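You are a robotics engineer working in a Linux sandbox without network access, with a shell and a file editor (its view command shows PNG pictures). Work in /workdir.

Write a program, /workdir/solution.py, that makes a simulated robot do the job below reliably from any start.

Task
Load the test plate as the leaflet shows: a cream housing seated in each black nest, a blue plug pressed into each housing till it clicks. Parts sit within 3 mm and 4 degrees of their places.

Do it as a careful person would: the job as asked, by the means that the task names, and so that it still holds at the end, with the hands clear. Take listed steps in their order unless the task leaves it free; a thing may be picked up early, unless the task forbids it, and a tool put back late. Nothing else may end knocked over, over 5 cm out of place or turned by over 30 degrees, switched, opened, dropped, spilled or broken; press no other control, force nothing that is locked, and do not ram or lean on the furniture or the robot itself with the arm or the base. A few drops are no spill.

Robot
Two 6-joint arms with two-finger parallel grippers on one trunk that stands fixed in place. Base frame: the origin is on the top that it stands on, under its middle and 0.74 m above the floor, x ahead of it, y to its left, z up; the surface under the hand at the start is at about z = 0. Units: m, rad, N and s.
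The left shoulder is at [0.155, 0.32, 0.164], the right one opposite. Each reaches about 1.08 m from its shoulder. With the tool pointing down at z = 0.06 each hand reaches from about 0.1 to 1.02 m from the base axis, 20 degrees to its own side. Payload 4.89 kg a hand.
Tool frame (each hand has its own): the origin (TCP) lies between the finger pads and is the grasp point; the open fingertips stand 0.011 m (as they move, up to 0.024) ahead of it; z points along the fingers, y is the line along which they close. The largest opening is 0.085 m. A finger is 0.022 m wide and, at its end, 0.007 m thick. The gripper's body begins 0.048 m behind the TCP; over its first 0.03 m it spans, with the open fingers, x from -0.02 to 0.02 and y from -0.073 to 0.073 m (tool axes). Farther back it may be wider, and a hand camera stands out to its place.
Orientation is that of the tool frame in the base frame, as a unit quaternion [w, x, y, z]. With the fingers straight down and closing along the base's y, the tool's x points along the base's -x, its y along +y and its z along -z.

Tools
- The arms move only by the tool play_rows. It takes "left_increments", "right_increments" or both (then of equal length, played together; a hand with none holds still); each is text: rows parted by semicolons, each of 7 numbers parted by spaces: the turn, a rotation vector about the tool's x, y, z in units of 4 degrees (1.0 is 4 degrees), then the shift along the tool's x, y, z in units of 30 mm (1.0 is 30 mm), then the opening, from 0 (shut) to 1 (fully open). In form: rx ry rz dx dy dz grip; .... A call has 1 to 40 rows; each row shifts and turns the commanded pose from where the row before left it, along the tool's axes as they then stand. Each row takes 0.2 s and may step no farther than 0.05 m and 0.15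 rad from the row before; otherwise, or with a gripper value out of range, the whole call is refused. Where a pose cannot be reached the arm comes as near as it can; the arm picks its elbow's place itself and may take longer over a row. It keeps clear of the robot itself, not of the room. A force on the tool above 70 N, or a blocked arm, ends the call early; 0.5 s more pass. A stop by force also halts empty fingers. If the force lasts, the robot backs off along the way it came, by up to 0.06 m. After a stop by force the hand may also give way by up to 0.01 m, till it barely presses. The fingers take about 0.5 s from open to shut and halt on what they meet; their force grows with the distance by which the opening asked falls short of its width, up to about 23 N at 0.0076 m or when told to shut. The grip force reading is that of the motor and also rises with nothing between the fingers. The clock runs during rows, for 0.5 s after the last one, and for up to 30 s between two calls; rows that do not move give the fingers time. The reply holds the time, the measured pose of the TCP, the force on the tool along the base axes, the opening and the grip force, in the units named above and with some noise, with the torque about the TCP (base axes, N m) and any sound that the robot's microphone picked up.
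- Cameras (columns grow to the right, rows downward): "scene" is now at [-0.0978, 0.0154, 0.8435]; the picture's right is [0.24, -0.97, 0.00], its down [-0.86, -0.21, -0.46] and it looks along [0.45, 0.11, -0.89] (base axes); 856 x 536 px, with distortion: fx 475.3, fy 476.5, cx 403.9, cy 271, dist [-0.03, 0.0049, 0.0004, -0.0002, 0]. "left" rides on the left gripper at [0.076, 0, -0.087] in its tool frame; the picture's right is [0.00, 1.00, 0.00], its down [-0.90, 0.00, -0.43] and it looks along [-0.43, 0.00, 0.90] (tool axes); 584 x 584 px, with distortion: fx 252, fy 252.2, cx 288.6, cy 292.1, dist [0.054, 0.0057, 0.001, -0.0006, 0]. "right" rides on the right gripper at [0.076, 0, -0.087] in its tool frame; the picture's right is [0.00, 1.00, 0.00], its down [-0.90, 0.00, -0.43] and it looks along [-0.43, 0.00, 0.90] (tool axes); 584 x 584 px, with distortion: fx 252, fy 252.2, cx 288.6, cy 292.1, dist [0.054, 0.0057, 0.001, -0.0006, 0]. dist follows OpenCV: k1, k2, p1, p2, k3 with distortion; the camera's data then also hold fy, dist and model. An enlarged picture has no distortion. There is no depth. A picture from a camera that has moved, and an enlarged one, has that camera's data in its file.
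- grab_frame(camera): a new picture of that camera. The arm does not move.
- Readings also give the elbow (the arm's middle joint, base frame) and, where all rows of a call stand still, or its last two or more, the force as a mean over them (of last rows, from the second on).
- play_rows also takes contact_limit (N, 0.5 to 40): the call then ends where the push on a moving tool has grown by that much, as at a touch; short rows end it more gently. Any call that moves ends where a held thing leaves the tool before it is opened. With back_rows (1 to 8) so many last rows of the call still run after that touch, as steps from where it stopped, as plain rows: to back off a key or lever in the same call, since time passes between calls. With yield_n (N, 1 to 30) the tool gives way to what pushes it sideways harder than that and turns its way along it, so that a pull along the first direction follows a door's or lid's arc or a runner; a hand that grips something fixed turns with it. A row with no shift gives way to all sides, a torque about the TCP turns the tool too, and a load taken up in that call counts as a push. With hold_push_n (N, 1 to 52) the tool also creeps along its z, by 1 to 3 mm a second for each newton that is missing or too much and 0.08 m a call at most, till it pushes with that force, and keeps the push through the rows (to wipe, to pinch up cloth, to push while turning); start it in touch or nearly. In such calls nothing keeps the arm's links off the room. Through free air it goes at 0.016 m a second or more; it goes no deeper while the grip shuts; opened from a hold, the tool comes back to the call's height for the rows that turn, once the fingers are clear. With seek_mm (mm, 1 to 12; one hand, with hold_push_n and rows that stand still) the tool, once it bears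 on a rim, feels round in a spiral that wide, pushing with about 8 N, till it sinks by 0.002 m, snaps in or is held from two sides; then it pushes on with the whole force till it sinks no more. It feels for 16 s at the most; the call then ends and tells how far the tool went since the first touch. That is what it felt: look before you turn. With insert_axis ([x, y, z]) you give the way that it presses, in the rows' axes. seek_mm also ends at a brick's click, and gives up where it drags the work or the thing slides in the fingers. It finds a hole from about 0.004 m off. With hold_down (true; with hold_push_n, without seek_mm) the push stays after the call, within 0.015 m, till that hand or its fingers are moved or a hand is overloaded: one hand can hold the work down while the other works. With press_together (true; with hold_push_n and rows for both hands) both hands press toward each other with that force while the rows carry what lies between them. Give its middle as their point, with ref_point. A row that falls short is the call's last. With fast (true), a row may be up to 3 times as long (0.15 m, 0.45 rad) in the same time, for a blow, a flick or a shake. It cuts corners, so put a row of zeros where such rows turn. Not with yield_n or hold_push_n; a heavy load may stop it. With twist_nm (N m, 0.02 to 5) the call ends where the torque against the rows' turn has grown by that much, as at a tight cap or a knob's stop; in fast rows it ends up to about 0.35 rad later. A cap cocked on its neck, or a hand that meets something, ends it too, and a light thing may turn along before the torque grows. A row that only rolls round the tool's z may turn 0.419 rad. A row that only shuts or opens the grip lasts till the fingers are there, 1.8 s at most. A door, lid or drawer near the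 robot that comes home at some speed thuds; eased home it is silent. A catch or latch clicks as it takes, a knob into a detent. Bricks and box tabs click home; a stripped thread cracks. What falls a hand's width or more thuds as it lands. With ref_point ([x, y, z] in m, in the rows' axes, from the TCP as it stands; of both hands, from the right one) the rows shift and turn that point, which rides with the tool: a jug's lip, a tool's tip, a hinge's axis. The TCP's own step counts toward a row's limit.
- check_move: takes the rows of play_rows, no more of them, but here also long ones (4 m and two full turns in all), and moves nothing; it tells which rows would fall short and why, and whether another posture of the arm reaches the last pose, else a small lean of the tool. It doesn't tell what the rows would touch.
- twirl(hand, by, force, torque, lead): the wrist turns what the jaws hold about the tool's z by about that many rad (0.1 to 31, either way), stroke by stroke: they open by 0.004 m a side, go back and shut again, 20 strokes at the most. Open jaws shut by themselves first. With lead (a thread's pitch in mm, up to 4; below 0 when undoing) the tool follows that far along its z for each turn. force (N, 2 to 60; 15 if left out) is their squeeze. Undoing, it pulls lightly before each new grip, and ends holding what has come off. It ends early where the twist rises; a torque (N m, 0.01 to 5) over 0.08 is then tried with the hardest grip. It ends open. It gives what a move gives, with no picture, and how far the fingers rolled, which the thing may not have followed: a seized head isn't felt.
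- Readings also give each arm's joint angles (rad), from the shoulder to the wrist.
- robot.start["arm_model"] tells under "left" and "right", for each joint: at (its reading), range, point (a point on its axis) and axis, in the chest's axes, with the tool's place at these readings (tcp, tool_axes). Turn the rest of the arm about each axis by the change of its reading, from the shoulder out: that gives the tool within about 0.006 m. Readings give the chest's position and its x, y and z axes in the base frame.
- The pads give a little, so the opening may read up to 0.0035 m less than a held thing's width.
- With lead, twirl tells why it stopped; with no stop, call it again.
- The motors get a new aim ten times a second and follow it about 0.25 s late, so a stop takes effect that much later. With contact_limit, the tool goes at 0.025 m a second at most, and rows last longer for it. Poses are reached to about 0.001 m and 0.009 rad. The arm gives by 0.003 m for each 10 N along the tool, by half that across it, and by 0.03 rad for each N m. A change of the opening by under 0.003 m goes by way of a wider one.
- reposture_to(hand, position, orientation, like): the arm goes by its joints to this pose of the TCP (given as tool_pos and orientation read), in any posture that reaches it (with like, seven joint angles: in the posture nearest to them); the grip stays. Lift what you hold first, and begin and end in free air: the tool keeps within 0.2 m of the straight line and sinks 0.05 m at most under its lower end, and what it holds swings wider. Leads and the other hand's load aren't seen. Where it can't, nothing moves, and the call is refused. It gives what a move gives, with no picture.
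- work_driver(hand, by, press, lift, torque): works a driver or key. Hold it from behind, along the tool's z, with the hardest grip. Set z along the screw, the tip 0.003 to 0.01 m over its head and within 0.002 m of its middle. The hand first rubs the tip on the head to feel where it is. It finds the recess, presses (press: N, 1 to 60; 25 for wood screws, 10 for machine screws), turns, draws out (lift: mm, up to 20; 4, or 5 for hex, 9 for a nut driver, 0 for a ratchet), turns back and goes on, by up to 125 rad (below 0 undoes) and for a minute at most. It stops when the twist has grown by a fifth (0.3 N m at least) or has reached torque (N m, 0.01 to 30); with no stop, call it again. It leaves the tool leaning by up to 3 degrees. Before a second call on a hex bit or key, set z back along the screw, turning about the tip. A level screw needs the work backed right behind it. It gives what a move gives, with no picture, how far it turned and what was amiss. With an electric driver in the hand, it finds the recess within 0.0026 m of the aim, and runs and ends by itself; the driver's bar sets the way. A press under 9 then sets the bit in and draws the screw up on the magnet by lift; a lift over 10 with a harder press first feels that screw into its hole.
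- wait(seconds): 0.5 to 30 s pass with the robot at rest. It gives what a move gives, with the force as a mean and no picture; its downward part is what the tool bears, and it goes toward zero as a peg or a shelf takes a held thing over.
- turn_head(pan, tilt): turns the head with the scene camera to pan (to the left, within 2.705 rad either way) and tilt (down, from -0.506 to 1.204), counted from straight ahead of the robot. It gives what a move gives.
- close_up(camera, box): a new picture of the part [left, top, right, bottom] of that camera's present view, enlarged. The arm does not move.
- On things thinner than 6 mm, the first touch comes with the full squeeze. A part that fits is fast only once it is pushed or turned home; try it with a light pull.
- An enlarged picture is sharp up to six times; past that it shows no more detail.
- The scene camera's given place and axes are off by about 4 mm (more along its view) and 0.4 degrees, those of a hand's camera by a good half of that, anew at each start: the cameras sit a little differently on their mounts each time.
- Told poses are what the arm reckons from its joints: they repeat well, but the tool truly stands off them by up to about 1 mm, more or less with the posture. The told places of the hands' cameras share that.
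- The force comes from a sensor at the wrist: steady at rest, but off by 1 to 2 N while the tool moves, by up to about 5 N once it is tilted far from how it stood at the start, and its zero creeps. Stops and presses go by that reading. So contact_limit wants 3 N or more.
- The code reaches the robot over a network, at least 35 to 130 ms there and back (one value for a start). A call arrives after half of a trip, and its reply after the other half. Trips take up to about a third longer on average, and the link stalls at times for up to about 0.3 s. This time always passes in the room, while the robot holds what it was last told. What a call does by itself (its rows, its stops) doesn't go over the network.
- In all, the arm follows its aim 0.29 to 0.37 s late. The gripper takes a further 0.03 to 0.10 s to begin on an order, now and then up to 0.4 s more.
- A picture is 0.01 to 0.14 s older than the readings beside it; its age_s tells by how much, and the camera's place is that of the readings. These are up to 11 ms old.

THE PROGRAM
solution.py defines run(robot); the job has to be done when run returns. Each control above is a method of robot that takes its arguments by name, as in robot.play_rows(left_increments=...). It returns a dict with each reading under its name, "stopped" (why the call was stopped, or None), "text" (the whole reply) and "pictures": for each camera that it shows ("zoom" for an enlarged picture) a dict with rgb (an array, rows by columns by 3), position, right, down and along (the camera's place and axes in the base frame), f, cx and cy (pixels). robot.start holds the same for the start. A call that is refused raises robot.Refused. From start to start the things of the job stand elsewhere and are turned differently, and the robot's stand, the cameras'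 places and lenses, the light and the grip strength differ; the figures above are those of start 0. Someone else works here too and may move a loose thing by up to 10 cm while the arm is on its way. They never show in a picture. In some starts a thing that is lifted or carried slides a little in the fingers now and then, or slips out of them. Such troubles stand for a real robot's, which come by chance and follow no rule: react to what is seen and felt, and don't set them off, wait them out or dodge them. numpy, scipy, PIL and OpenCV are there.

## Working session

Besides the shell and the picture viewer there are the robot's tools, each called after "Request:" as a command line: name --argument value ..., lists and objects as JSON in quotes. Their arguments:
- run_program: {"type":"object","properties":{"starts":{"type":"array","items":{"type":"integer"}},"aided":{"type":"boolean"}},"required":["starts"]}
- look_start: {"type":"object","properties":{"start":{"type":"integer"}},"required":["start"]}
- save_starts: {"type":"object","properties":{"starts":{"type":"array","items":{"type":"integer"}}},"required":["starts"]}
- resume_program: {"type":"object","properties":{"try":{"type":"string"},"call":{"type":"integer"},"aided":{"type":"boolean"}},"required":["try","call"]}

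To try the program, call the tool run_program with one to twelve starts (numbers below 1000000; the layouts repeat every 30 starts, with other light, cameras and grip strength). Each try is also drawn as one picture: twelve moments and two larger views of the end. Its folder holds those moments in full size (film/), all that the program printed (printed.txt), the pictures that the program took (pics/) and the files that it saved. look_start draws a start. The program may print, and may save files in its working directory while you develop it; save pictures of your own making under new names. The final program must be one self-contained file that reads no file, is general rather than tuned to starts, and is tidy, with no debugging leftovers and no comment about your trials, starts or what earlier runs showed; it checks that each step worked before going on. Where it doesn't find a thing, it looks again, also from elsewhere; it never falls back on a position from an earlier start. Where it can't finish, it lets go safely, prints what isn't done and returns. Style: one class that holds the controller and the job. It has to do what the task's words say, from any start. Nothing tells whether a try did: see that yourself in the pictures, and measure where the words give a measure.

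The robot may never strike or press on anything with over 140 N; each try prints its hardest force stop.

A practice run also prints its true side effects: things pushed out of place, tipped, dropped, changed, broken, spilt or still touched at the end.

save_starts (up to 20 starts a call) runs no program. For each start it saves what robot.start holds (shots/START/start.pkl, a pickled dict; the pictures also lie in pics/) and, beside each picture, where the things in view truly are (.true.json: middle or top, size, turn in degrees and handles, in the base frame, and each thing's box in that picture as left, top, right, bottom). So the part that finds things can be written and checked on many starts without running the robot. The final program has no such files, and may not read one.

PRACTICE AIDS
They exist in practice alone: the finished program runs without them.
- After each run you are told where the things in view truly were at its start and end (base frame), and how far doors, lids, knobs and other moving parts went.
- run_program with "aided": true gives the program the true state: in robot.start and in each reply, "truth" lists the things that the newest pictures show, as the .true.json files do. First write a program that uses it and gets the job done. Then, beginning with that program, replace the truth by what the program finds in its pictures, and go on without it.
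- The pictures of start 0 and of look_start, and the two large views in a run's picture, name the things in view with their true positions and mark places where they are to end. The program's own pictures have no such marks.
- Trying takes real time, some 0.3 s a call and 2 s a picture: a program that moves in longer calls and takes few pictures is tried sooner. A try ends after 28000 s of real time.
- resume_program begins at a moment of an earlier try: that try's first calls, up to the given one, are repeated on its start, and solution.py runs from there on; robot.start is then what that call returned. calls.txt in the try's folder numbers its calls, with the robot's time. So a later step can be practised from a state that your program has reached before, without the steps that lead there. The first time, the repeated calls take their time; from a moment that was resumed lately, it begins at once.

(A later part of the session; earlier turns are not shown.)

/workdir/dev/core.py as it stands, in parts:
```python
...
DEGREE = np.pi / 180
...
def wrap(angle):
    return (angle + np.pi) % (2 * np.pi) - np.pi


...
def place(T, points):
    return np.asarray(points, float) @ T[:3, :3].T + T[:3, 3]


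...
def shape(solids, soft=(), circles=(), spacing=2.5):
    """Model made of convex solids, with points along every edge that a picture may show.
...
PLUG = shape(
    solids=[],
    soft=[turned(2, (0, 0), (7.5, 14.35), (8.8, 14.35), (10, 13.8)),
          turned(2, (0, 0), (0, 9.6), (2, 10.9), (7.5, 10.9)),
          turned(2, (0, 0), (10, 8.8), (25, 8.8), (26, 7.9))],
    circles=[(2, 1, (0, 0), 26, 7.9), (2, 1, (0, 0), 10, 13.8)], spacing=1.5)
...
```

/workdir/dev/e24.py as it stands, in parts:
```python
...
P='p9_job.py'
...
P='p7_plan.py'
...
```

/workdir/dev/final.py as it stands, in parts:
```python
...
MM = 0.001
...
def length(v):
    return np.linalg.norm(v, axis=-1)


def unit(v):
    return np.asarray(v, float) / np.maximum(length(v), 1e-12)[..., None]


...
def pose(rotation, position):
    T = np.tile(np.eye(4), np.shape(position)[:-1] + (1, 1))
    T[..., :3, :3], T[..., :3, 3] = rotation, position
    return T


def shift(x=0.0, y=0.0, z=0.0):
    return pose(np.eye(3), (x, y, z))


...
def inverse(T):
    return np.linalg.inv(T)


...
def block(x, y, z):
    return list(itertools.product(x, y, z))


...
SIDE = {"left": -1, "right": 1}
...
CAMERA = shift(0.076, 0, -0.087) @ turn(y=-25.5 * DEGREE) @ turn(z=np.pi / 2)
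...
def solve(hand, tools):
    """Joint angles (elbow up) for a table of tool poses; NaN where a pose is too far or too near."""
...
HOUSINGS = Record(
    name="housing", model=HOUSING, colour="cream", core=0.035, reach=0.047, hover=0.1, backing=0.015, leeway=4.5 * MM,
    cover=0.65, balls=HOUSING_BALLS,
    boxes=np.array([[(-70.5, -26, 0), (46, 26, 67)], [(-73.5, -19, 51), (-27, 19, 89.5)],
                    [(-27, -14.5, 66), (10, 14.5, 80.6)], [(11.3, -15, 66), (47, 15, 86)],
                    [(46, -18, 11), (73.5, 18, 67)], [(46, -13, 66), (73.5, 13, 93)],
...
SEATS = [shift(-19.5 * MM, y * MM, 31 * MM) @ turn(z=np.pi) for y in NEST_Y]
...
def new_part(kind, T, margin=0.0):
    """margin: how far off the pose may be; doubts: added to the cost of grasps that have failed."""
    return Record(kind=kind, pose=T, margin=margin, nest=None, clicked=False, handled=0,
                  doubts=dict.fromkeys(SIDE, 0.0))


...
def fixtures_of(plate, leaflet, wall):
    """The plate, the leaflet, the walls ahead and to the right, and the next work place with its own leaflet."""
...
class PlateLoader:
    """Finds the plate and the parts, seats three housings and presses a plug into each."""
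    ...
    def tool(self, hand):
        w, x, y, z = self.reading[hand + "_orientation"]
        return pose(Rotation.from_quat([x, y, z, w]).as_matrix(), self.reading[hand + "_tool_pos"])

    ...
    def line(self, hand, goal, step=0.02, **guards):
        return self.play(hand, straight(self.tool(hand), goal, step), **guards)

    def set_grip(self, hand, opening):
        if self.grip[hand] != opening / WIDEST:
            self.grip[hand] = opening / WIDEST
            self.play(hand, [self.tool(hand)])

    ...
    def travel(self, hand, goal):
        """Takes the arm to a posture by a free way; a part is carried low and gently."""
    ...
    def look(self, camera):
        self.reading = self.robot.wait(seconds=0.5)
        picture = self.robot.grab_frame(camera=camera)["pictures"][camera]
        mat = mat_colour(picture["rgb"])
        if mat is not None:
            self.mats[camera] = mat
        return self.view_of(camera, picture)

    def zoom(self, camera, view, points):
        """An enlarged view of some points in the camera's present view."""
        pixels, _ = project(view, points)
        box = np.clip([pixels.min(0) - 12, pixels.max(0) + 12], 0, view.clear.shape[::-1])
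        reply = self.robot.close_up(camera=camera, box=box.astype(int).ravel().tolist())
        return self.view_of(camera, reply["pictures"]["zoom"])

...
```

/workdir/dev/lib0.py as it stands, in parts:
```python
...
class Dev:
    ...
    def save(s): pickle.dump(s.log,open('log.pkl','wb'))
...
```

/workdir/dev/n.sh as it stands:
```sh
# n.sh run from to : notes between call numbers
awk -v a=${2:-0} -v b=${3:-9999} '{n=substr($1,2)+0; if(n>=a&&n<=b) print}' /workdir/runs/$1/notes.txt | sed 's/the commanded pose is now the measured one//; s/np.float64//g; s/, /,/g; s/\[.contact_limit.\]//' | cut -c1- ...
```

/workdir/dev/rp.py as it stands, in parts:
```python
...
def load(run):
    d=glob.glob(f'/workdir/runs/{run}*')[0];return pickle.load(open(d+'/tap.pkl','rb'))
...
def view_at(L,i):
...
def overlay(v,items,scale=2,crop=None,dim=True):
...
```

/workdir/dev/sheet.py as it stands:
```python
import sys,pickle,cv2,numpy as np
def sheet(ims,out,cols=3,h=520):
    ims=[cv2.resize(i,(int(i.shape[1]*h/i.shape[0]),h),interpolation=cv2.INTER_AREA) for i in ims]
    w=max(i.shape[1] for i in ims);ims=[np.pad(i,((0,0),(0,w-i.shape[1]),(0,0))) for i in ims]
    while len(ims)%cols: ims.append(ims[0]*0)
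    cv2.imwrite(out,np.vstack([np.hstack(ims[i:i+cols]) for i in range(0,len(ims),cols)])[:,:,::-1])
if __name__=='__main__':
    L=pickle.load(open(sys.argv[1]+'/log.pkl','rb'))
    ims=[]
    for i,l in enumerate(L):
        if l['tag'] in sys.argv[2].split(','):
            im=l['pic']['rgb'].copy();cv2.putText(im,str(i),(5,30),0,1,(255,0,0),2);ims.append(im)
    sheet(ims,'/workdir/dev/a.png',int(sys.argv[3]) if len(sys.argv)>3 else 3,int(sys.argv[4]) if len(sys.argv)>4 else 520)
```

View /workdir/dev/a.png

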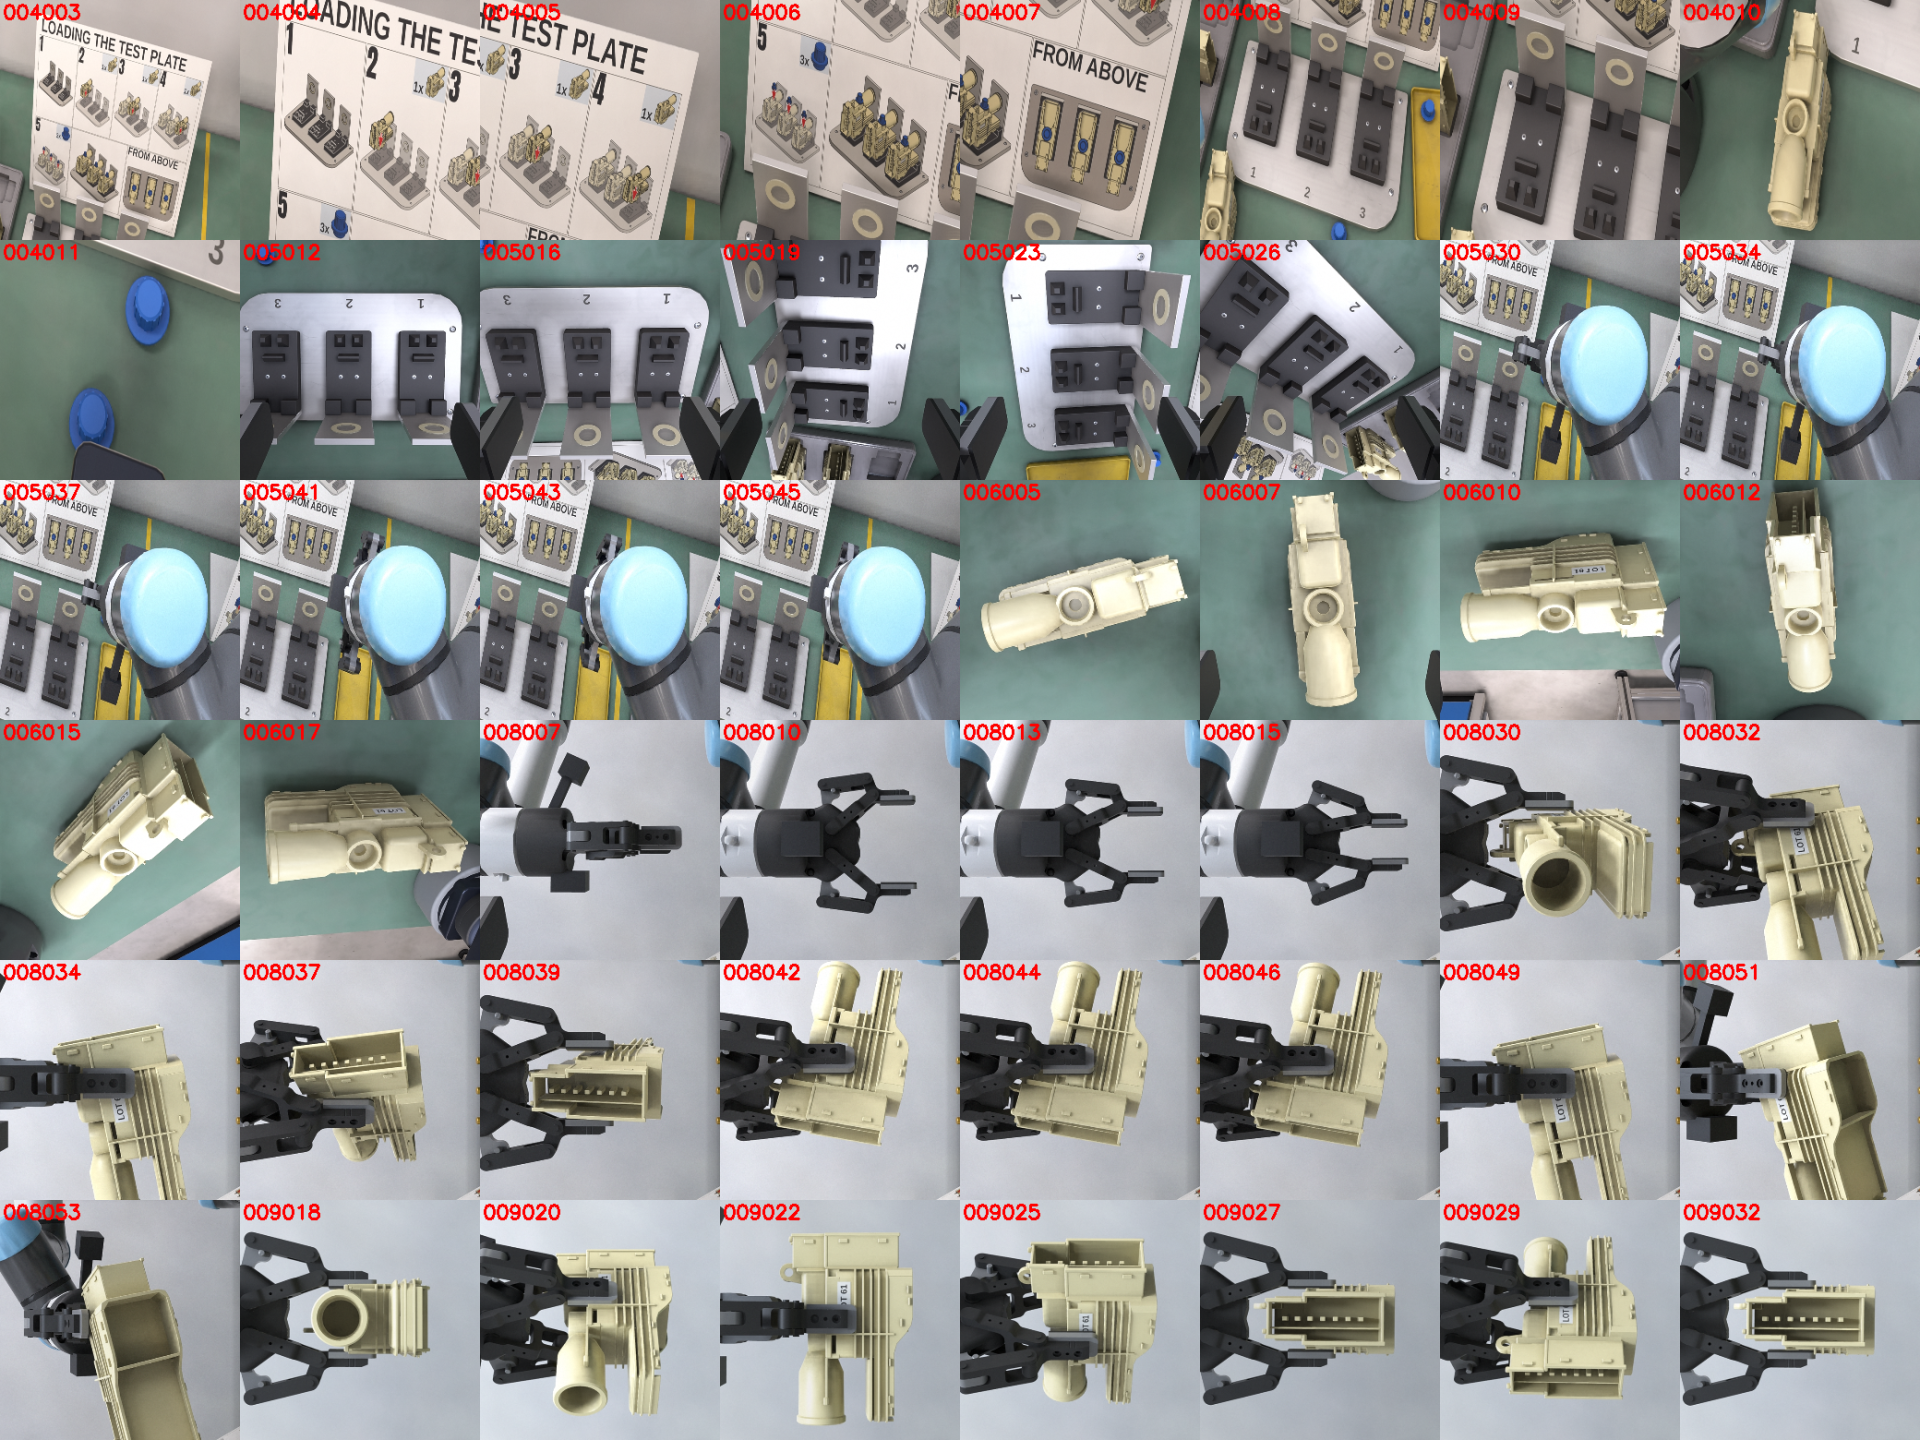

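```bash
cd /workdir/dev; sh n.sh 034_start114 18 42 150; cat > probe_play.py <<'E'


def run(robot):
    j = PlateLoader(robot)
    hand = min(SIDE, key=lambda h: j.tool(h)[2, 3])
    j.grip[hand] = 0
    def truth():
        r = robot.grab_frame(camera=hand)
        tr = r['truth']; tr = tr.get('things', []) if isinstance(tr, dict) else tr
        return [(np.round(np.array(t['centre']) * 1000).tolist(), t['yaw'], t['tilt']) for t in tr if 'housing' in t['name'] and t['centre'][2] > 0.075]
    def say(tag):
        j.reading = robot.wait(seconds=0.7)
        print(tag, np.round((j.tool(hand) - T0)[:3, 3] * 1000, 1).tolist(), j.reading[hand + '_ft_force'], truth())
    j.line(hand, shift(z=0.0012) @ j.tool(hand))
    T0 = j.tool(hand)
    say('start')
    for d in ((1, 0), (-1, 0), (0, 1), (0, -1)):
        for s in (1, 2, 3, 4, 5):
            j.line(hand, shift(d[0] * s * MM, d[1] * s * MM) @ T0); say(f'{d} {s}')
            if length(j.reading[hand + '_ft_force'][:2]) > 9: break
        j.line(hand, T0)
    j.set_grip(hand, 0.078)
    j.line(hand, shift(z=0.15) @ T0)
    target = np.array([0.567, 0.0, 0.062])
    for dist in (0.2,):
        along = unit((0.5, 0, -0.87)); right = np.array([0, -1, 0.])
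        for al in ((0.5, 0, -0.87), (0.7, 0, -0.7)):
            along = unit(al)
            C = pose(np.c_[right, np.cross(along, right), along], target - 0.26 * along)
            T = C @ inverse(CAMERA)
            print(T[:3, 3])
            j.line(hand, shift(z=0.3 - j.tool(hand)[2, 3]) @ j.tool(hand))
            j.set_grip(hand, 0.085)
            j.line(hand, pose(T[:3, :3], (*T[:2, 3], 0.3)))
            j.line(hand, pose(T[:3, :3], (*T[:2, 3], max(T[2, 3], 0.2))), contact_limit=6)
            v = j.look(hand)
            j.zoom(hand, v, target + np.array(block((-0.03, 0.03), (-0.07, 0.07), (-0.04, 0.04))))
E
cat final.py probe_play.py > ../solution.py
```

```text
[18 t44] plate [355.5,66.3,-0.0] 0.1 True leaflet [531.4,103.4,0.2]
[18 t44] mounts {'left': ([0.6,-1.3,-1.4],0.81),'right': ([0.6,1.1,-4.5],0.86)}
[18 t44] identify [0.41,0.36,0.43,0.52,0.51,0.56]
[18 t44] found housing[85.3,148.6,54.0] y-85.9 t2.5 | err[2.3,0.6,2.0] y-85.0 t0
[18 t44] found housing[339.3,362.0,57.1] y-95.2 t1.1 | err[-0.7,2.0,-2.9] y-95.0 t0
[18 t44] found housing[434.1,351.6,60.3] y-94.0 t1.7 | err[-1.9,0.6,0.3] y-95.0 t0
[18 t44] found plug[126.8,-0.3,11.1] y1.3 t5.0 | err[-0.2,1.7,-1.9] y-46.0 t0
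[18 t44] found plug[170.1,-62.1,10.1] y0.1 t2.8 | err[-0.9,0.9,-2.9] y8.0 t0
[18 t44] found plug[482.7,-146.8,17.4] y0.1 t3.2 | err[0.7,3.2,4.4] y131.0 t0
[21 t64] plate [354.3,66.4,-0.0] 0.1 True leaflet [532.1,103.0,0.2]
[21 t64] mounts {'left': ([0.6,-1.3,-1.4],0.81),'right': ([0.6,1.1,-4.5],0.86)}
[21 t64] MOVE right housing [339.1,363.0] > 0 [334.6,176.3] cost 0.36 lean 1 g4 10.1s
[25 t82] again housing[338.3,360.1,59.4] y-95.1 t1.0 | err[-1.7,0.1,-0.6] y-95.0 t0 ([0.55],[])
[28 t92]   grip 0.049
[32 t99] held housing[320.3,177.5,135.7] y-179.6 t0.6 | err[-0.7,1.5,-1.3] y-180.0 t1 0.82 moved [-0.8,0.1,2.0] [ 0.5 -0.3 -0.1]
[32 t99] plate [354.0,66.8] 0.01 [0.76]
[35 t108]   stop left [-0.5,0.6,3.0] [0.0,-0.4,1.0] [] 
[39 t113] plate [354.2,66.5] 0.1 [0.68]
[39 t113] place housing[333.0,177.1,83.2] y-180.0 t0.0 | err[-1.0,1.1,0.2] y180.0 t0 [0.54] 0.98
[39 t113] MOVE right housing [434.0,353.1] > 1 [334.7,66.4] cost 0.28 lean 2 g4 5.4s
[42 t124] again housing[435.1,351.5,59.3] y-95.1 t1.1 | err[-0.9,0.5,-0.7] y-95.0 t0 ([0.54],[])
```

```bash
cd /workdir/dev; python - <<'E'
s=open('probe_play.py').read()
a=s.index('    target =')
s=s[:a]+'''    target = np.array([0.562, -0.02, 0.055])
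    j.fixtures = fixtures_of(shift(.355, .065), shift(.532, .103), 0.75)
    j.parts = [new_part(HOUSINGS, shift(.355, .065) @ SEATS[0])]
    j.set_grip(hand, 0.085)
    for al, right, dist in (((0.5, 0, -0.87), (0, -1, 0), 0.24), ((0.8, 0, -0.6), (0, 1, 0), 0.24), ((0.6, 0, -0.8), (0, 1, 0), 0.22), ((0.75, 0, -0.66), (0, -1, 0), 0.27)):
        along, right = unit(al), np.array(right, float)
        T = pose(np.c_[right, np.cross(along, right), along], target - dist * along) @ inverse(CAMERA)
        try:
            j.travel(hand, solve(hand, T)[0])
        except Exception as e:
            print('no', al, e); continue
        v = j.look(hand)
        j.zoom(hand, v, target + np.array(block((-0.02, 0.02), (-0.06, 0.06), (-0.04, 0.04))))
'''
open('probe_play.py','w').write(s)
E
cat final.py probe_play.py > ../solution.py
```

```text
(no output)
```

Request:
resume_program --try "034_start114" --call 35 --aided true

```text
start 114: the program ran to its end; ended at 196 s after 80 calls; force stops 0; side effects: test plate is still touched; picture: runs/035_start114/film.png
truly, at the start (base frame, m): valve housing middle [0.083, 0.148, 0.052], turned -85.0 degrees; valve housing middle [0.34, 0.36, 0.06], turned -95.0 degrees; valve housing middle [0.436, 0.351, 0.06], turned -95.0 degrees; test plug middle [0.482, -0.15, 0.013], turned 131.0 degrees; test plug middle [0.127, -0.002, 0.013], turned -46.0 degrees; test plug middle [0.171, -0.063, 0.013], turned 8.0 degrees; leaflet middle [0.629, 0.104, 0.133], turned -89.0 degrees; pocket tray middle [0.34, 0.358, 0.011], turned -95.0 degrees; plug tray middle [0.328, -0.185, 0.006], turned -90.0 degrees
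truly, at the end (base frame, m): valve housing middle [0.083, 0.148, 0.052], turned -85.0 degrees; valve housing middle [0.334, 0.174, 0.083], turned -180.0 degrees; valve housing middle [0.436, 0.351, 0.06], turned -95.0 degrees; test plug middle [0.482, -0.15, 0.013], turned 131.0 degrees; test plug middle [0.127, -0.002, 0.013], turned -46.0 degrees; leaflet middle [0.629, 0.104, 0.133], turned -89.0 degrees; plug tray middle [0.328, -0.185, 0.006], turned -90.0 degrees; pocket tray middle [0.34, 0.358, 0.011], turned -95.0 degrees
start [0.0, 0.0, 0.0] [0.4, 0.2, -1.3] [([334.0, 176.0, 84.0], -180.0, 0)]
(1, 0) 1 [1.1, 0.5, 0.5] [-0.3, -0.6, -1.7] [([335.0, 177.0, 84.0], -180.0, 0)]
(1, 0) 2 [1.8, -0.2, 0.1] [-2.6, 0.0, -1.1] [([336.0, 176.0, 84.0], -180.0, 0)]
(1, 0) 3 [1.8, 0.0, 0.0] [-4.1, -1.6, -0.3] [([336.0, 176.0, 84.0], -180.0, 0)]
(1, 0) 4 [1.8, 0.0, 0.0] [-10.2, -1.0, 1.0] [([336.0, 176.0, 84.0], -180.0, 0)]
(-1, 0) 1 [0.7, -0.4, -0.5] [0.6, -0.2, -1.2] [([335.0, 176.0, 83.0], -180.0, 0)]
(-1, 0) 2 [-1.5, -0.1, 0.1] [0.0, 0.2, -1.3] [([333.0, 176.0, 84.0], -180.0, 0)]
(-1, 0) 3 [-2.7, 0.1, 0.0] [3.2, 0.3, -1.9] [([332.0, 176.0, 84.0], 180.0, 0)]
(-1, 0) 4 [-3.1, 0.1, 0.0] [5.8, -0.9, -0.8] [([331.0, 176.0, 84.0], 180.0, 1)]
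(-1, 0) 5 [-3.1, -0.1, 0.1] [11.4, 0.8, -2.1] [([331.0, 176.0, 84.0], 180.0, 1)]
(0, 1) 1 [-1.1, 1.0, -0.5] [-1.0, -2.6, -1.2] [([333.0, 177.0, 83.0], -180.0, 0)]
(0, 1) 2 [-0.7, 1.8, 0.5] [-0.5, -4.0, -0.6] [([333.0, 178.0, 84.0], -180.0, 1)]
(0, 1) 3 [0.2, 1.3, 0.6] [-1.5, -6.7, 0.9] [([335.0, 178.0, 84.0], 180.0, 0)]
(0, 1) 4 [-0.1, 2.3, 0.2] [-0.9, -13.2, 3.8] [([334.0, 179.0, 84.0], -180.0, 1)]
(0, -1) 1 [0.2, 0.7, -0.8] [-0.1, -6.1, 3.2] [([335.0, 177.0, 83.0], -180.0, 0)]
(0, -1) 2 [1.1, -1.5, -0.5] [0.2, 0.5, 0.1] [([335.0, 175.0, 83.0], 180.0, 1)]
(0, -1) 3 [-0.6, -2.8, -0.5] [-0.2, -0.1, -0.6] [([334.0, 173.0, 83.0], 180.0, 0)]
(0, -1) 4 [-0.3, -3.4, 0.1] [-0.7, 2.9, -0.7] [([334.0, 173.0, 84.0], -180.0, 0)]
(0, -1) 5 [0.5, -3.9, 0.5] [-1.0, 5.2, -0.2] [([335.0, 172.0, 84.0], -180.0, 0)]
```

```bash
cd /workdir; ls runs/035_start114/pics | grep zoom; cd dev; python - <<'E'
import glob,cv2
from sheet import sheet
fs=sorted(glob.glob('/workdir/runs/035_start114/pics/*zoom.png'))
sheet([cv2.imread(f)[...,::-1] for f in fs],'a.png',2,700)
E
```

```text
125_zoom.json
125_zoom.png
130_zoom.json
130_zoom.png
134_zoom.json
134_zoom.png
139_zoom.json
139_zoom.png
```

View /workdir/dev/a.png

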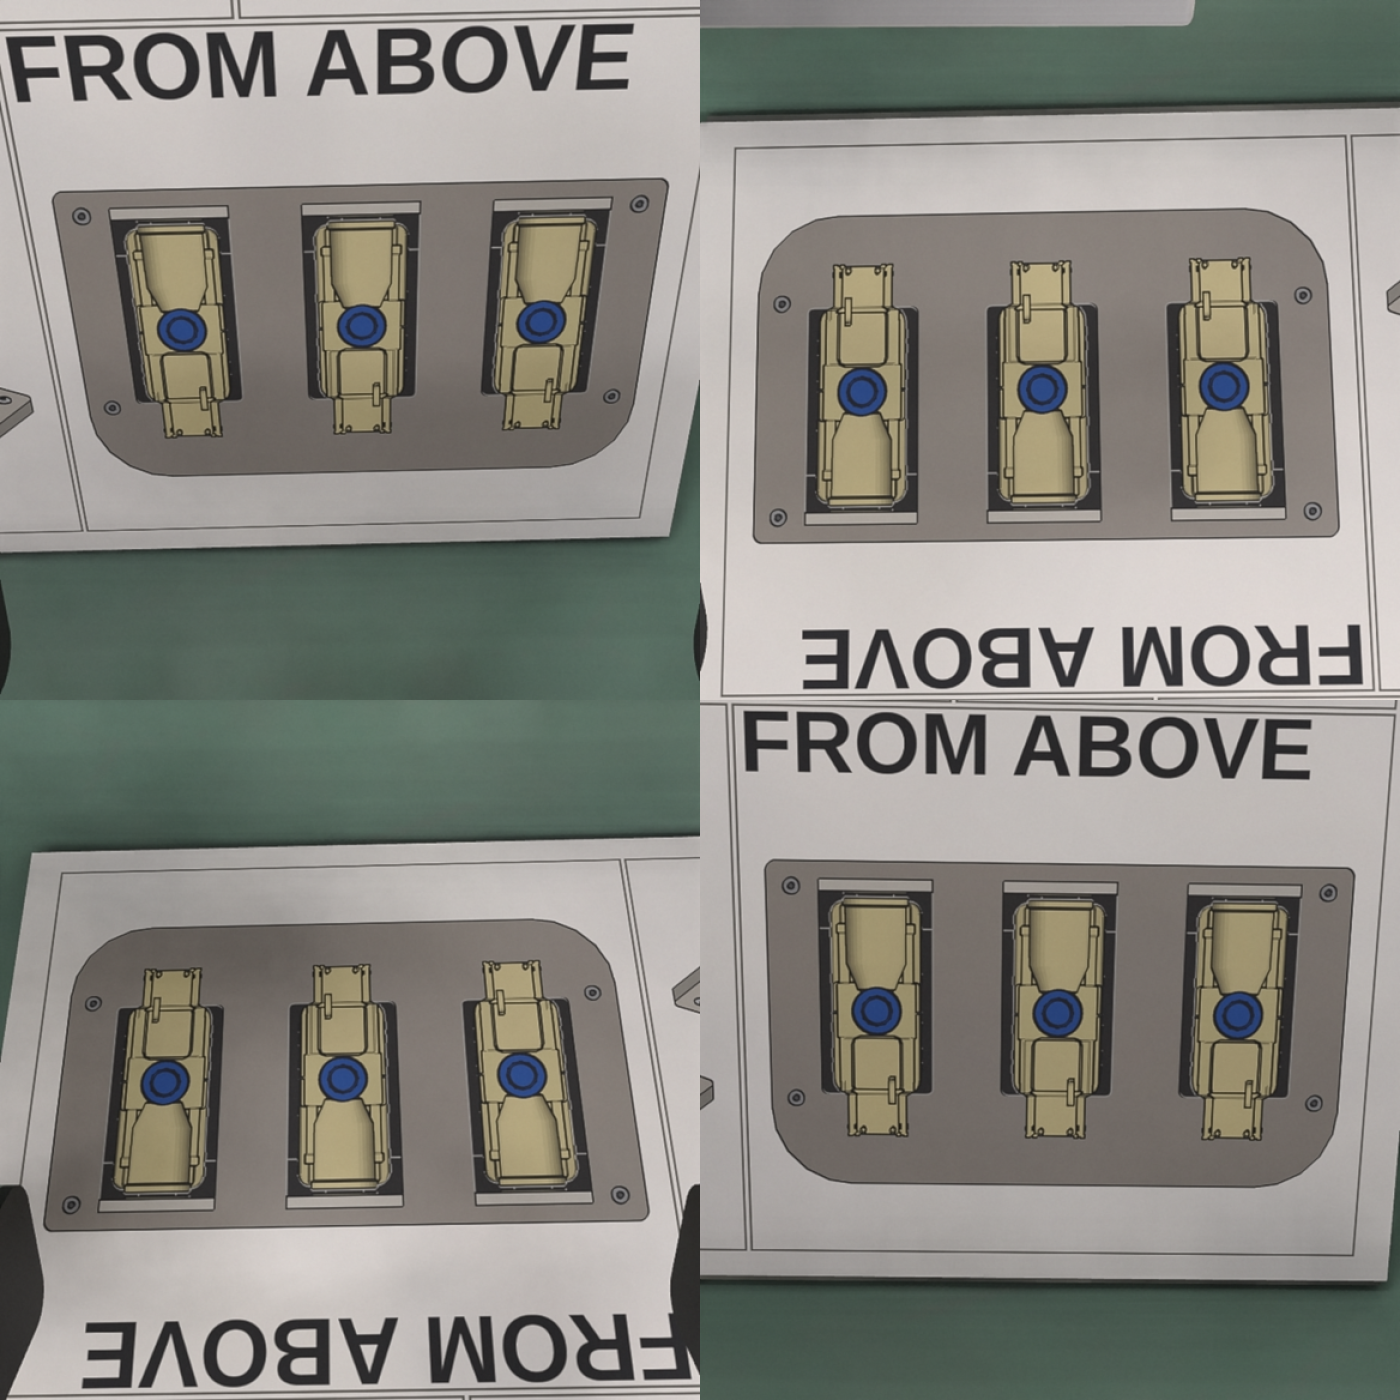

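```bash
cd /workdir/dev; cat > w9.py <<'E'
import cv2,numpy as np
im=cv2.imread('/workdir/runs/035_start114/pics/139_zoom.png');print(im.shape)
g=cv2.cvtColor(im,cv2.COLOR_BGR2GRAY).astype(np.float32);s=im.shape[0]/700
from scipy import ndimage
def line(a,b):
    a,b=np.array(a)*s,np.array(b)*s;n=np.array([b[1]-a[1],a[0]-b[0]]);n/=np.linalg.norm(n);P=[]
    for t in np.linspace(0,1,40):
        p=a+(b-a)*t;o=np.arange(-6,6.01,.1);q=p+o[:,None]*n
        v=ndimage.map_coordinates(g,q[:,::-1].T,order=3);P.append(q[v.argmin()])
    vx,vy,x,y=cv2.fitLine(np.float32(P),cv2.DIST_HUBER,0,.01,.01).ravel();return np.cross([x,y,1],[x+vx,y+vy,1])
top=line((90,160),(640,168));bot=line((160,483),(540,487));lef=line((65,180),(72,410));rig=line((654,190),(638,415))
C=[np.cross(a,b) for a,b in ((top,lef),(top,rig),(bot,rig),(bot,lef))];C=np.float32([c[:2]/c[2] for c in C])
k=5;W,Hh=348,198.5
H=cv2.getPerspectiveTransform(C,np.float32([(0,0),(W,0),(W,Hh),(0,Hh)])*k+20)
R=cv2.warpPerspective(im,H,(int(W*k+40),int(Hh*k+40)),flags=cv2.INTER_CUBIC)
G=cv2.cvtColor(R,cv2.COLOR_BGR2GRAY).astype(float)
for yc in (110,0,-110):
    c=int((174-yc)*k+20);p=G[:,c-25:c+25].mean(1)
    m=[i for i in range(3,len(p)-3) if p[i]==p[i-3:i+4].min() and p[max(i-10,0):i+11].max()-p[i]>15]
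    print(yc,[round(72-(i-20)/k,1) for i in m])
    b=(R[...,0].astype(int)-R[...,2]>30);b[:,:c-120]=0;b[:,c+120:]=0;ys,xs=np.nonzero(b);print(' plug',round(72-((ys.min()+ys.max())/2-20)/k,2),round(174-((xs.min()+xs.max())/2-20)/k,2),np.ptp(ys)/k,np.ptp(xs)/k)
cv2.imwrite('a.png',R)
E
python w9.py
```

```text
(584, 584, 3)
110 [72.0, 61.8, 54.4, 52.8, 50.4, 45.8, -3.8, -9.6, -25.2, -31.8, -34.2, -66.2, -69.2, -95.0, -126.6]
 plug -17.4 109.6 27.2 27.2
0 [72.0, 61.8, 54.6, 52.8, 50.4, 45.8, -3.8, -9.4, -25.2, -32.0, -34.0, -66.2, -69.2, -95.0, -126.4]
 plug -17.4 0.0 27.2 27.2
-110 [72.0, 61.8, 52.8, 50.4, 45.8, -3.8, -9.4, -25.4, -31.4, -31.6, -34.0, -63.2, -66.2, -69.2, -95.0, -126.6]
 plug -17.4 -109.6 27.2 27.2
```

View /workdir/dev/a.png

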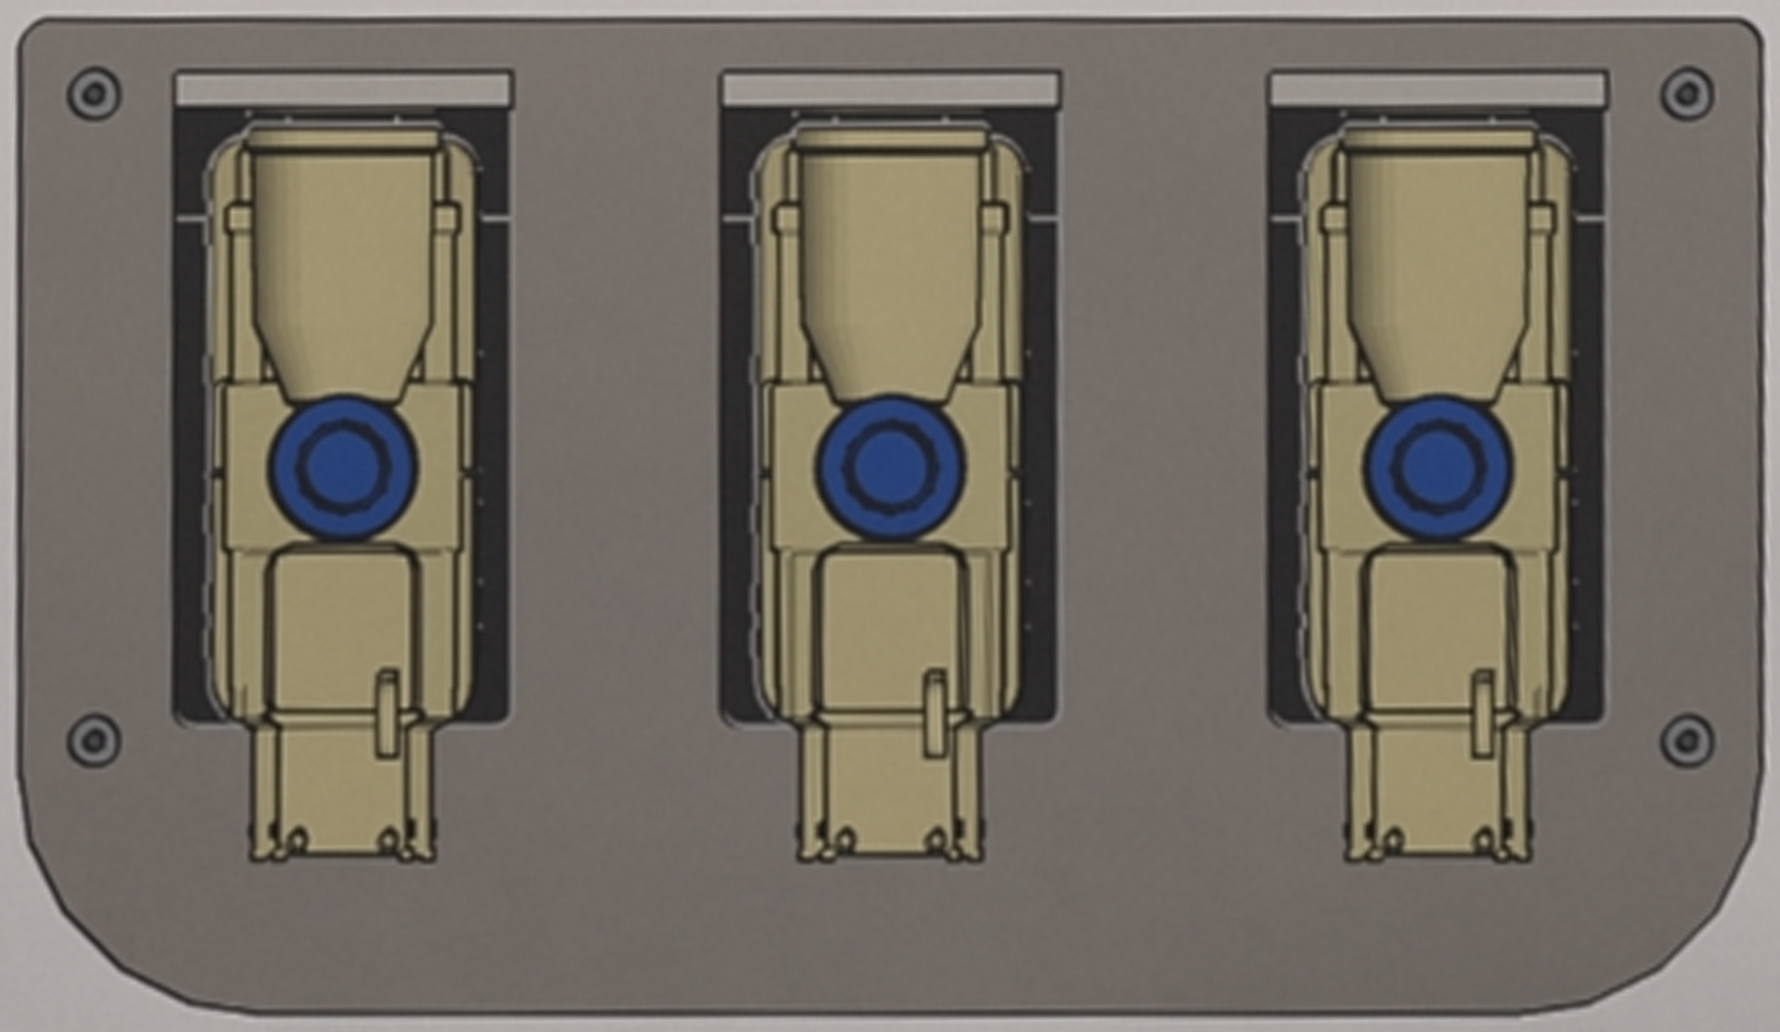

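```bash
cd /workdir/dev; cat > w10.py <<'E'
exec(open('rp.py').read())
import re
rows=[]
for d in sorted(glob.glob('/workdir/runs/03[1-4]*')):
    L=pickle.load(open(d+'/tap.pkl','rb'));N=open(d+'/notes.txt').read().split('\n')
    for a,b in zip(N,N[1:]):
        m=re.match(r'\[(\d+) t\d+\] plate \[([-\d.]+), ([-\d.]+)\] ([-\d.]+)',a);n=re.match(r'\[(\d+) t\d+\] place (\w+)\[(.*?)\] y([-\d.]+) .*err\[(.*?)\] y([-\d.]+)',b)
        if not(m and n): continue
        i=int(m[1]);P=np.array([float(m[2]),float(m[3])]);Pt=np.round((P-(5,15))/50)*50+(5,15)
        err=np.array(eval(n[5]));est=np.array(eval(n[3]))
        while L[i][0]!='grab_frame': i-=1
        pic=L[i][2]['pictures'][L[i][1]['camera']];s=unit(est/1000-np.array(pic['position']))
        nxt=L[i+1][0] if i+1<len(L) else ''
        if abs(err).max()<4: rows.append([n[2]=='plug',L[i][1]['camera']=='left',nxt=='close_up',*s[:2],*(P-Pt),*err[:2],wrap((float(n[4])-float(n[6]))*DEGREE)/DEGREE,*(est[:2]-err[:2]-Pt)])
R=np.array(rows,float);np.save('rel.npy',R)
def show(t,k):
    r=R[k]
    if len(r)>3: print(f'{t:34s} n={len(r):3d} plate {r[:,5:7].mean(0).round(2)} sd {r[:,5:7].std(0).round(2)} err {r[:,7:9].mean(0).round(2)} plate-err {(r[:,5:7]-r[:,7:9]).mean(0).round(2)} sd {(r[:,5:7]-r[:,7:9]).std(0).round(2)} true x {r[:,10].mean():.2f} sd {r[:,10].std():.2f}')
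for nm,k in (('housing after seat',(R[:,0]==0)&(R[:,2]==0)),('housing before plug',(R[:,0]==0)&(R[:,2]==1)),('plug',R[:,0]==1)):
    show(nm,k)
    show('  look +x',k&(R[:,3]>0.15));show('  look -x',k&(R[:,3]<-0.15));show('  look +y',k&(R[:,4]>0.2));show('  look -y',k&(R[:,4]<-0.2))
    show('  left',k&(R[:,1]==1));show('  right',k&(R[:,1]==0))
E
python w10.py
```

```text
housing after seat                 n=148 plate [-0.32 -0.01] sd [0.79 0.79] err [-0.49 -0.05] plate-err [0.17 0.04] sd [0.69 0.57] true x -20.36 sd 0.59
  look +x                          n=110 plate [-0.51 -0.13] sd [0.69 0.79] err [-0.82 -0.15] plate-err [0.31 0.02] sd [0.47 0.54] true x -20.30 sd 0.50
  look -x                          n= 15 plate [0.59 0.55] sd [0.62 0.74] err [0.69 0.46] plate-err [-0.1   0.09] sd [0.65 0.49] true x -20.40 sd 0.71
  left                             n= 89 plate [-0.33 -0.12] sd [0.73 0.65] err [-0.5  -0.11] plate-err [ 0.18 -0.01] sd [0.67 0.59] true x -20.38 sd 0.61
  right                            n= 59 plate [-0.31  0.16] sd [0.87 0.94] err [-0.48  0.03] plate-err [0.17 0.13] sd [0.71 0.54] true x -20.34 sd 0.57
housing before plug                n=127 plate [-0.07 -0.04] sd [0.88 0.63] err [-0.09 -0.04] plate-err [ 0.02 -0.  ] sd [0.72 0.62] true x -20.32 sd 0.53
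  look +x                          n= 73 plate [-0.43 -0.14] sd [0.78 0.56] err [-0.79 -0.09] plate-err [ 0.35 -0.06] sd [0.56 0.72] true x -20.32 sd 0.55
  look -x                          n= 46 plate [0.6  0.08] sd [0.57 0.7 ] err [ 1.11 -0.01] plate-err [-0.51  0.09] sd [0.63 0.42] true x -20.30 sd 0.51
  look +y                          n=  5 plate [ 0.48 -0.1 ] sd [0.74 0.66] err [ 0.98 -0.28] plate-err [-0.5   0.18] sd [1.44 0.49] true x -20.40 sd 0.49
  left                             n= 73 plate [-0.22 -0.05] sd [0.84 0.62] err [-0.26 -0.04] plate-err [ 0.04 -0.01] sd [0.67 0.74] true x -20.40 sd 0.52
  right                            n= 54 plate [ 0.13 -0.02] sd [0.88 0.64] err [ 0.14 -0.02] plate-err [-0.01  0.  ] sd [0.77 0.39] true x -20.22 sd 0.53
plug                               n=123 plate [-0.07 -0.  ] sd [0.95 0.67] err [-0.17 -0.  ] plate-err [0.09 0.  ] sd [0.65 0.43] true x -15.37 sd 0.90
  look +x                          n= 68 plate [-0.5  -0.11] sd [0.8  0.64] err [-0.65 -0.1 ] plate-err [ 0.15 -0.  ] sd [0.5  0.37] true x -15.69 sd 0.91
  look -x                          n= 46 plate [0.6 0.1] sd [0.79 0.7 ] err [0.59 0.15] plate-err [ 0.01 -0.05] sd [0.82 0.5 ] true x -14.89 sd 0.60
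  left                             n= 72 plate [-0.29 -0.03] sd [0.88 0.67] err [-0.37 -0.09] plate-err [0.08 0.06] sd [0.69 0.39] true x -15.44 sd 0.94
  right                            n= 51 plate [0.22 0.04] sd [0.97 0.68] err [0.12 0.11] plate-err [ 0.1  -0.07] sd [0.58 0.47] true x -15.25 sd 0.81
```

```bash
cd /workdir/dev; cat > w11.py <<'E'
exec(open('rp.py').read())
import re
rows=[]
for d in sorted(glob.glob('/workdir/runs/03[1-4]*')):
    L=pickle.load(open(d+'/tap.pkl','rb'));N=open(d+'/notes.txt').read().split('\n')
    for a,b in zip(N,N[1:]):
        m=re.match(r'\[(\d+) t\d+\] place housing\[(.*?)\] y([-\d.]+) .*err\[(.*?)\]',a);n=re.match(r'\[(\d+) t\d+\] held plug\[(.*?)\] y([-\d.]+) t([\d.]+) .*err\[(.*?)\] y\S+ t(\d+) ([\d.]+)',b)
        if not(m and n): continue
        i=int(n[1]);pic=L[i][2]['pictures']['zoom'];est=np.array(eval(n[2]));s=unit(est/1000-np.array(pic['position']))
        err=np.array(eval(n[5]));rows.append((d[14:],i,round(np.degrees(np.arcsin(-s[2]))),round(err@s,1),round(length((err-np.array(eval(m[4])))[:2]),1),float(n[4]),int(n[6]),float(n[7])))
rows.sort(key=lambda r:r[2])
for r in rows:
    if r[2]<40 or r[4]>1.7 or r[7]<.75: print(*r)
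A=np.array([r[2:] for r in rows]);print(len(A),A[A[:,0]>=40].mean(0).round(2),A[A[:,0]>=40].std(0).round(2))
L=load('034_start104');v=view_at(L,261);t=[t for t in v.truth if 'test plug' in t['name'] and t['centre'][2]>.15][0]
Tt=shift(*t['centre'])@shift(z=-.013);Te=shift(.2833,.2569,.1689-.013)
cv2.imwrite('a.png',np.hstack([overlay(v,[(PLUG,T,(255,0,0))],3,place(Tt,PLUG.points)) for T in (Tt,Te)])[...,::-1])
E
python w11.py
```

```text
034_start107 290 5 -2.7 1.2 0.8 1 0.9
031_start76 157 16 -1.9 0.3 0.9 2 0.95
034_start104 261 16 4.8 6.5 0.7 2 0.91
034_start106 189 26 -3.6 1.7 0.4 2 0.0
034_start106 207 26 -2.1 0.8 0.2 3 0.0
034_start106 227 26 0.0 0.8 0.1 2 0.0
034_start106 245 26 -0.9 0.3 0.3 7 0.0
032_start53 127 27 0.8 1.8 1.2 1 0.88
031_start70 90 36 1.2 1.8 0.3 1 0.91
032_start81 136 36 0.8 2.0 0.2 1 0.92
032_start83 127 36 1.5 2.5 4.0 4 0.93
032_start90 99 36 2.0 3.3 0.4 0 0.89
034_start113 203 36 1.1 1.7 5.8 6 0.94
031_start89 112 37 3.1 4.1 5.3 5 0.92
033_start100 102 37 1.8 2.4 4.6 5 0.92
032_start92 154 46 -4.1 2.1 0.4 0 0.9
033_start96 193 47 0.6 1.8 1.1 1 0.89
031_start77 151 56 1.2 2.0 1.3 0 0.89
033_start78 131 56 -0.9 1.8 1.1 0 0.96
033_start97 112 56 1.3 2.2 0.4 0 0.97
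033_start97 131 56 1.2 1.9 0.4 1 0.96
034_start103 164 56 1.9 2.0 2.1 0 0.93
034_start106 111 56 -3.5 5.2 7.2 0 0.93
031_start80 92 66 -5.5 2.7 10.5 8 0.86
034_start110 128 66 -0.6 1.8 1.8 3 0.92
031_start77 112 76 -6.9 2.1 1.5 0 0.88
127 [57.63 -0.09  1.19  1.75  1.1   0.93] [8.39 1.96 0.63 1.92 1.72 0.03]
```

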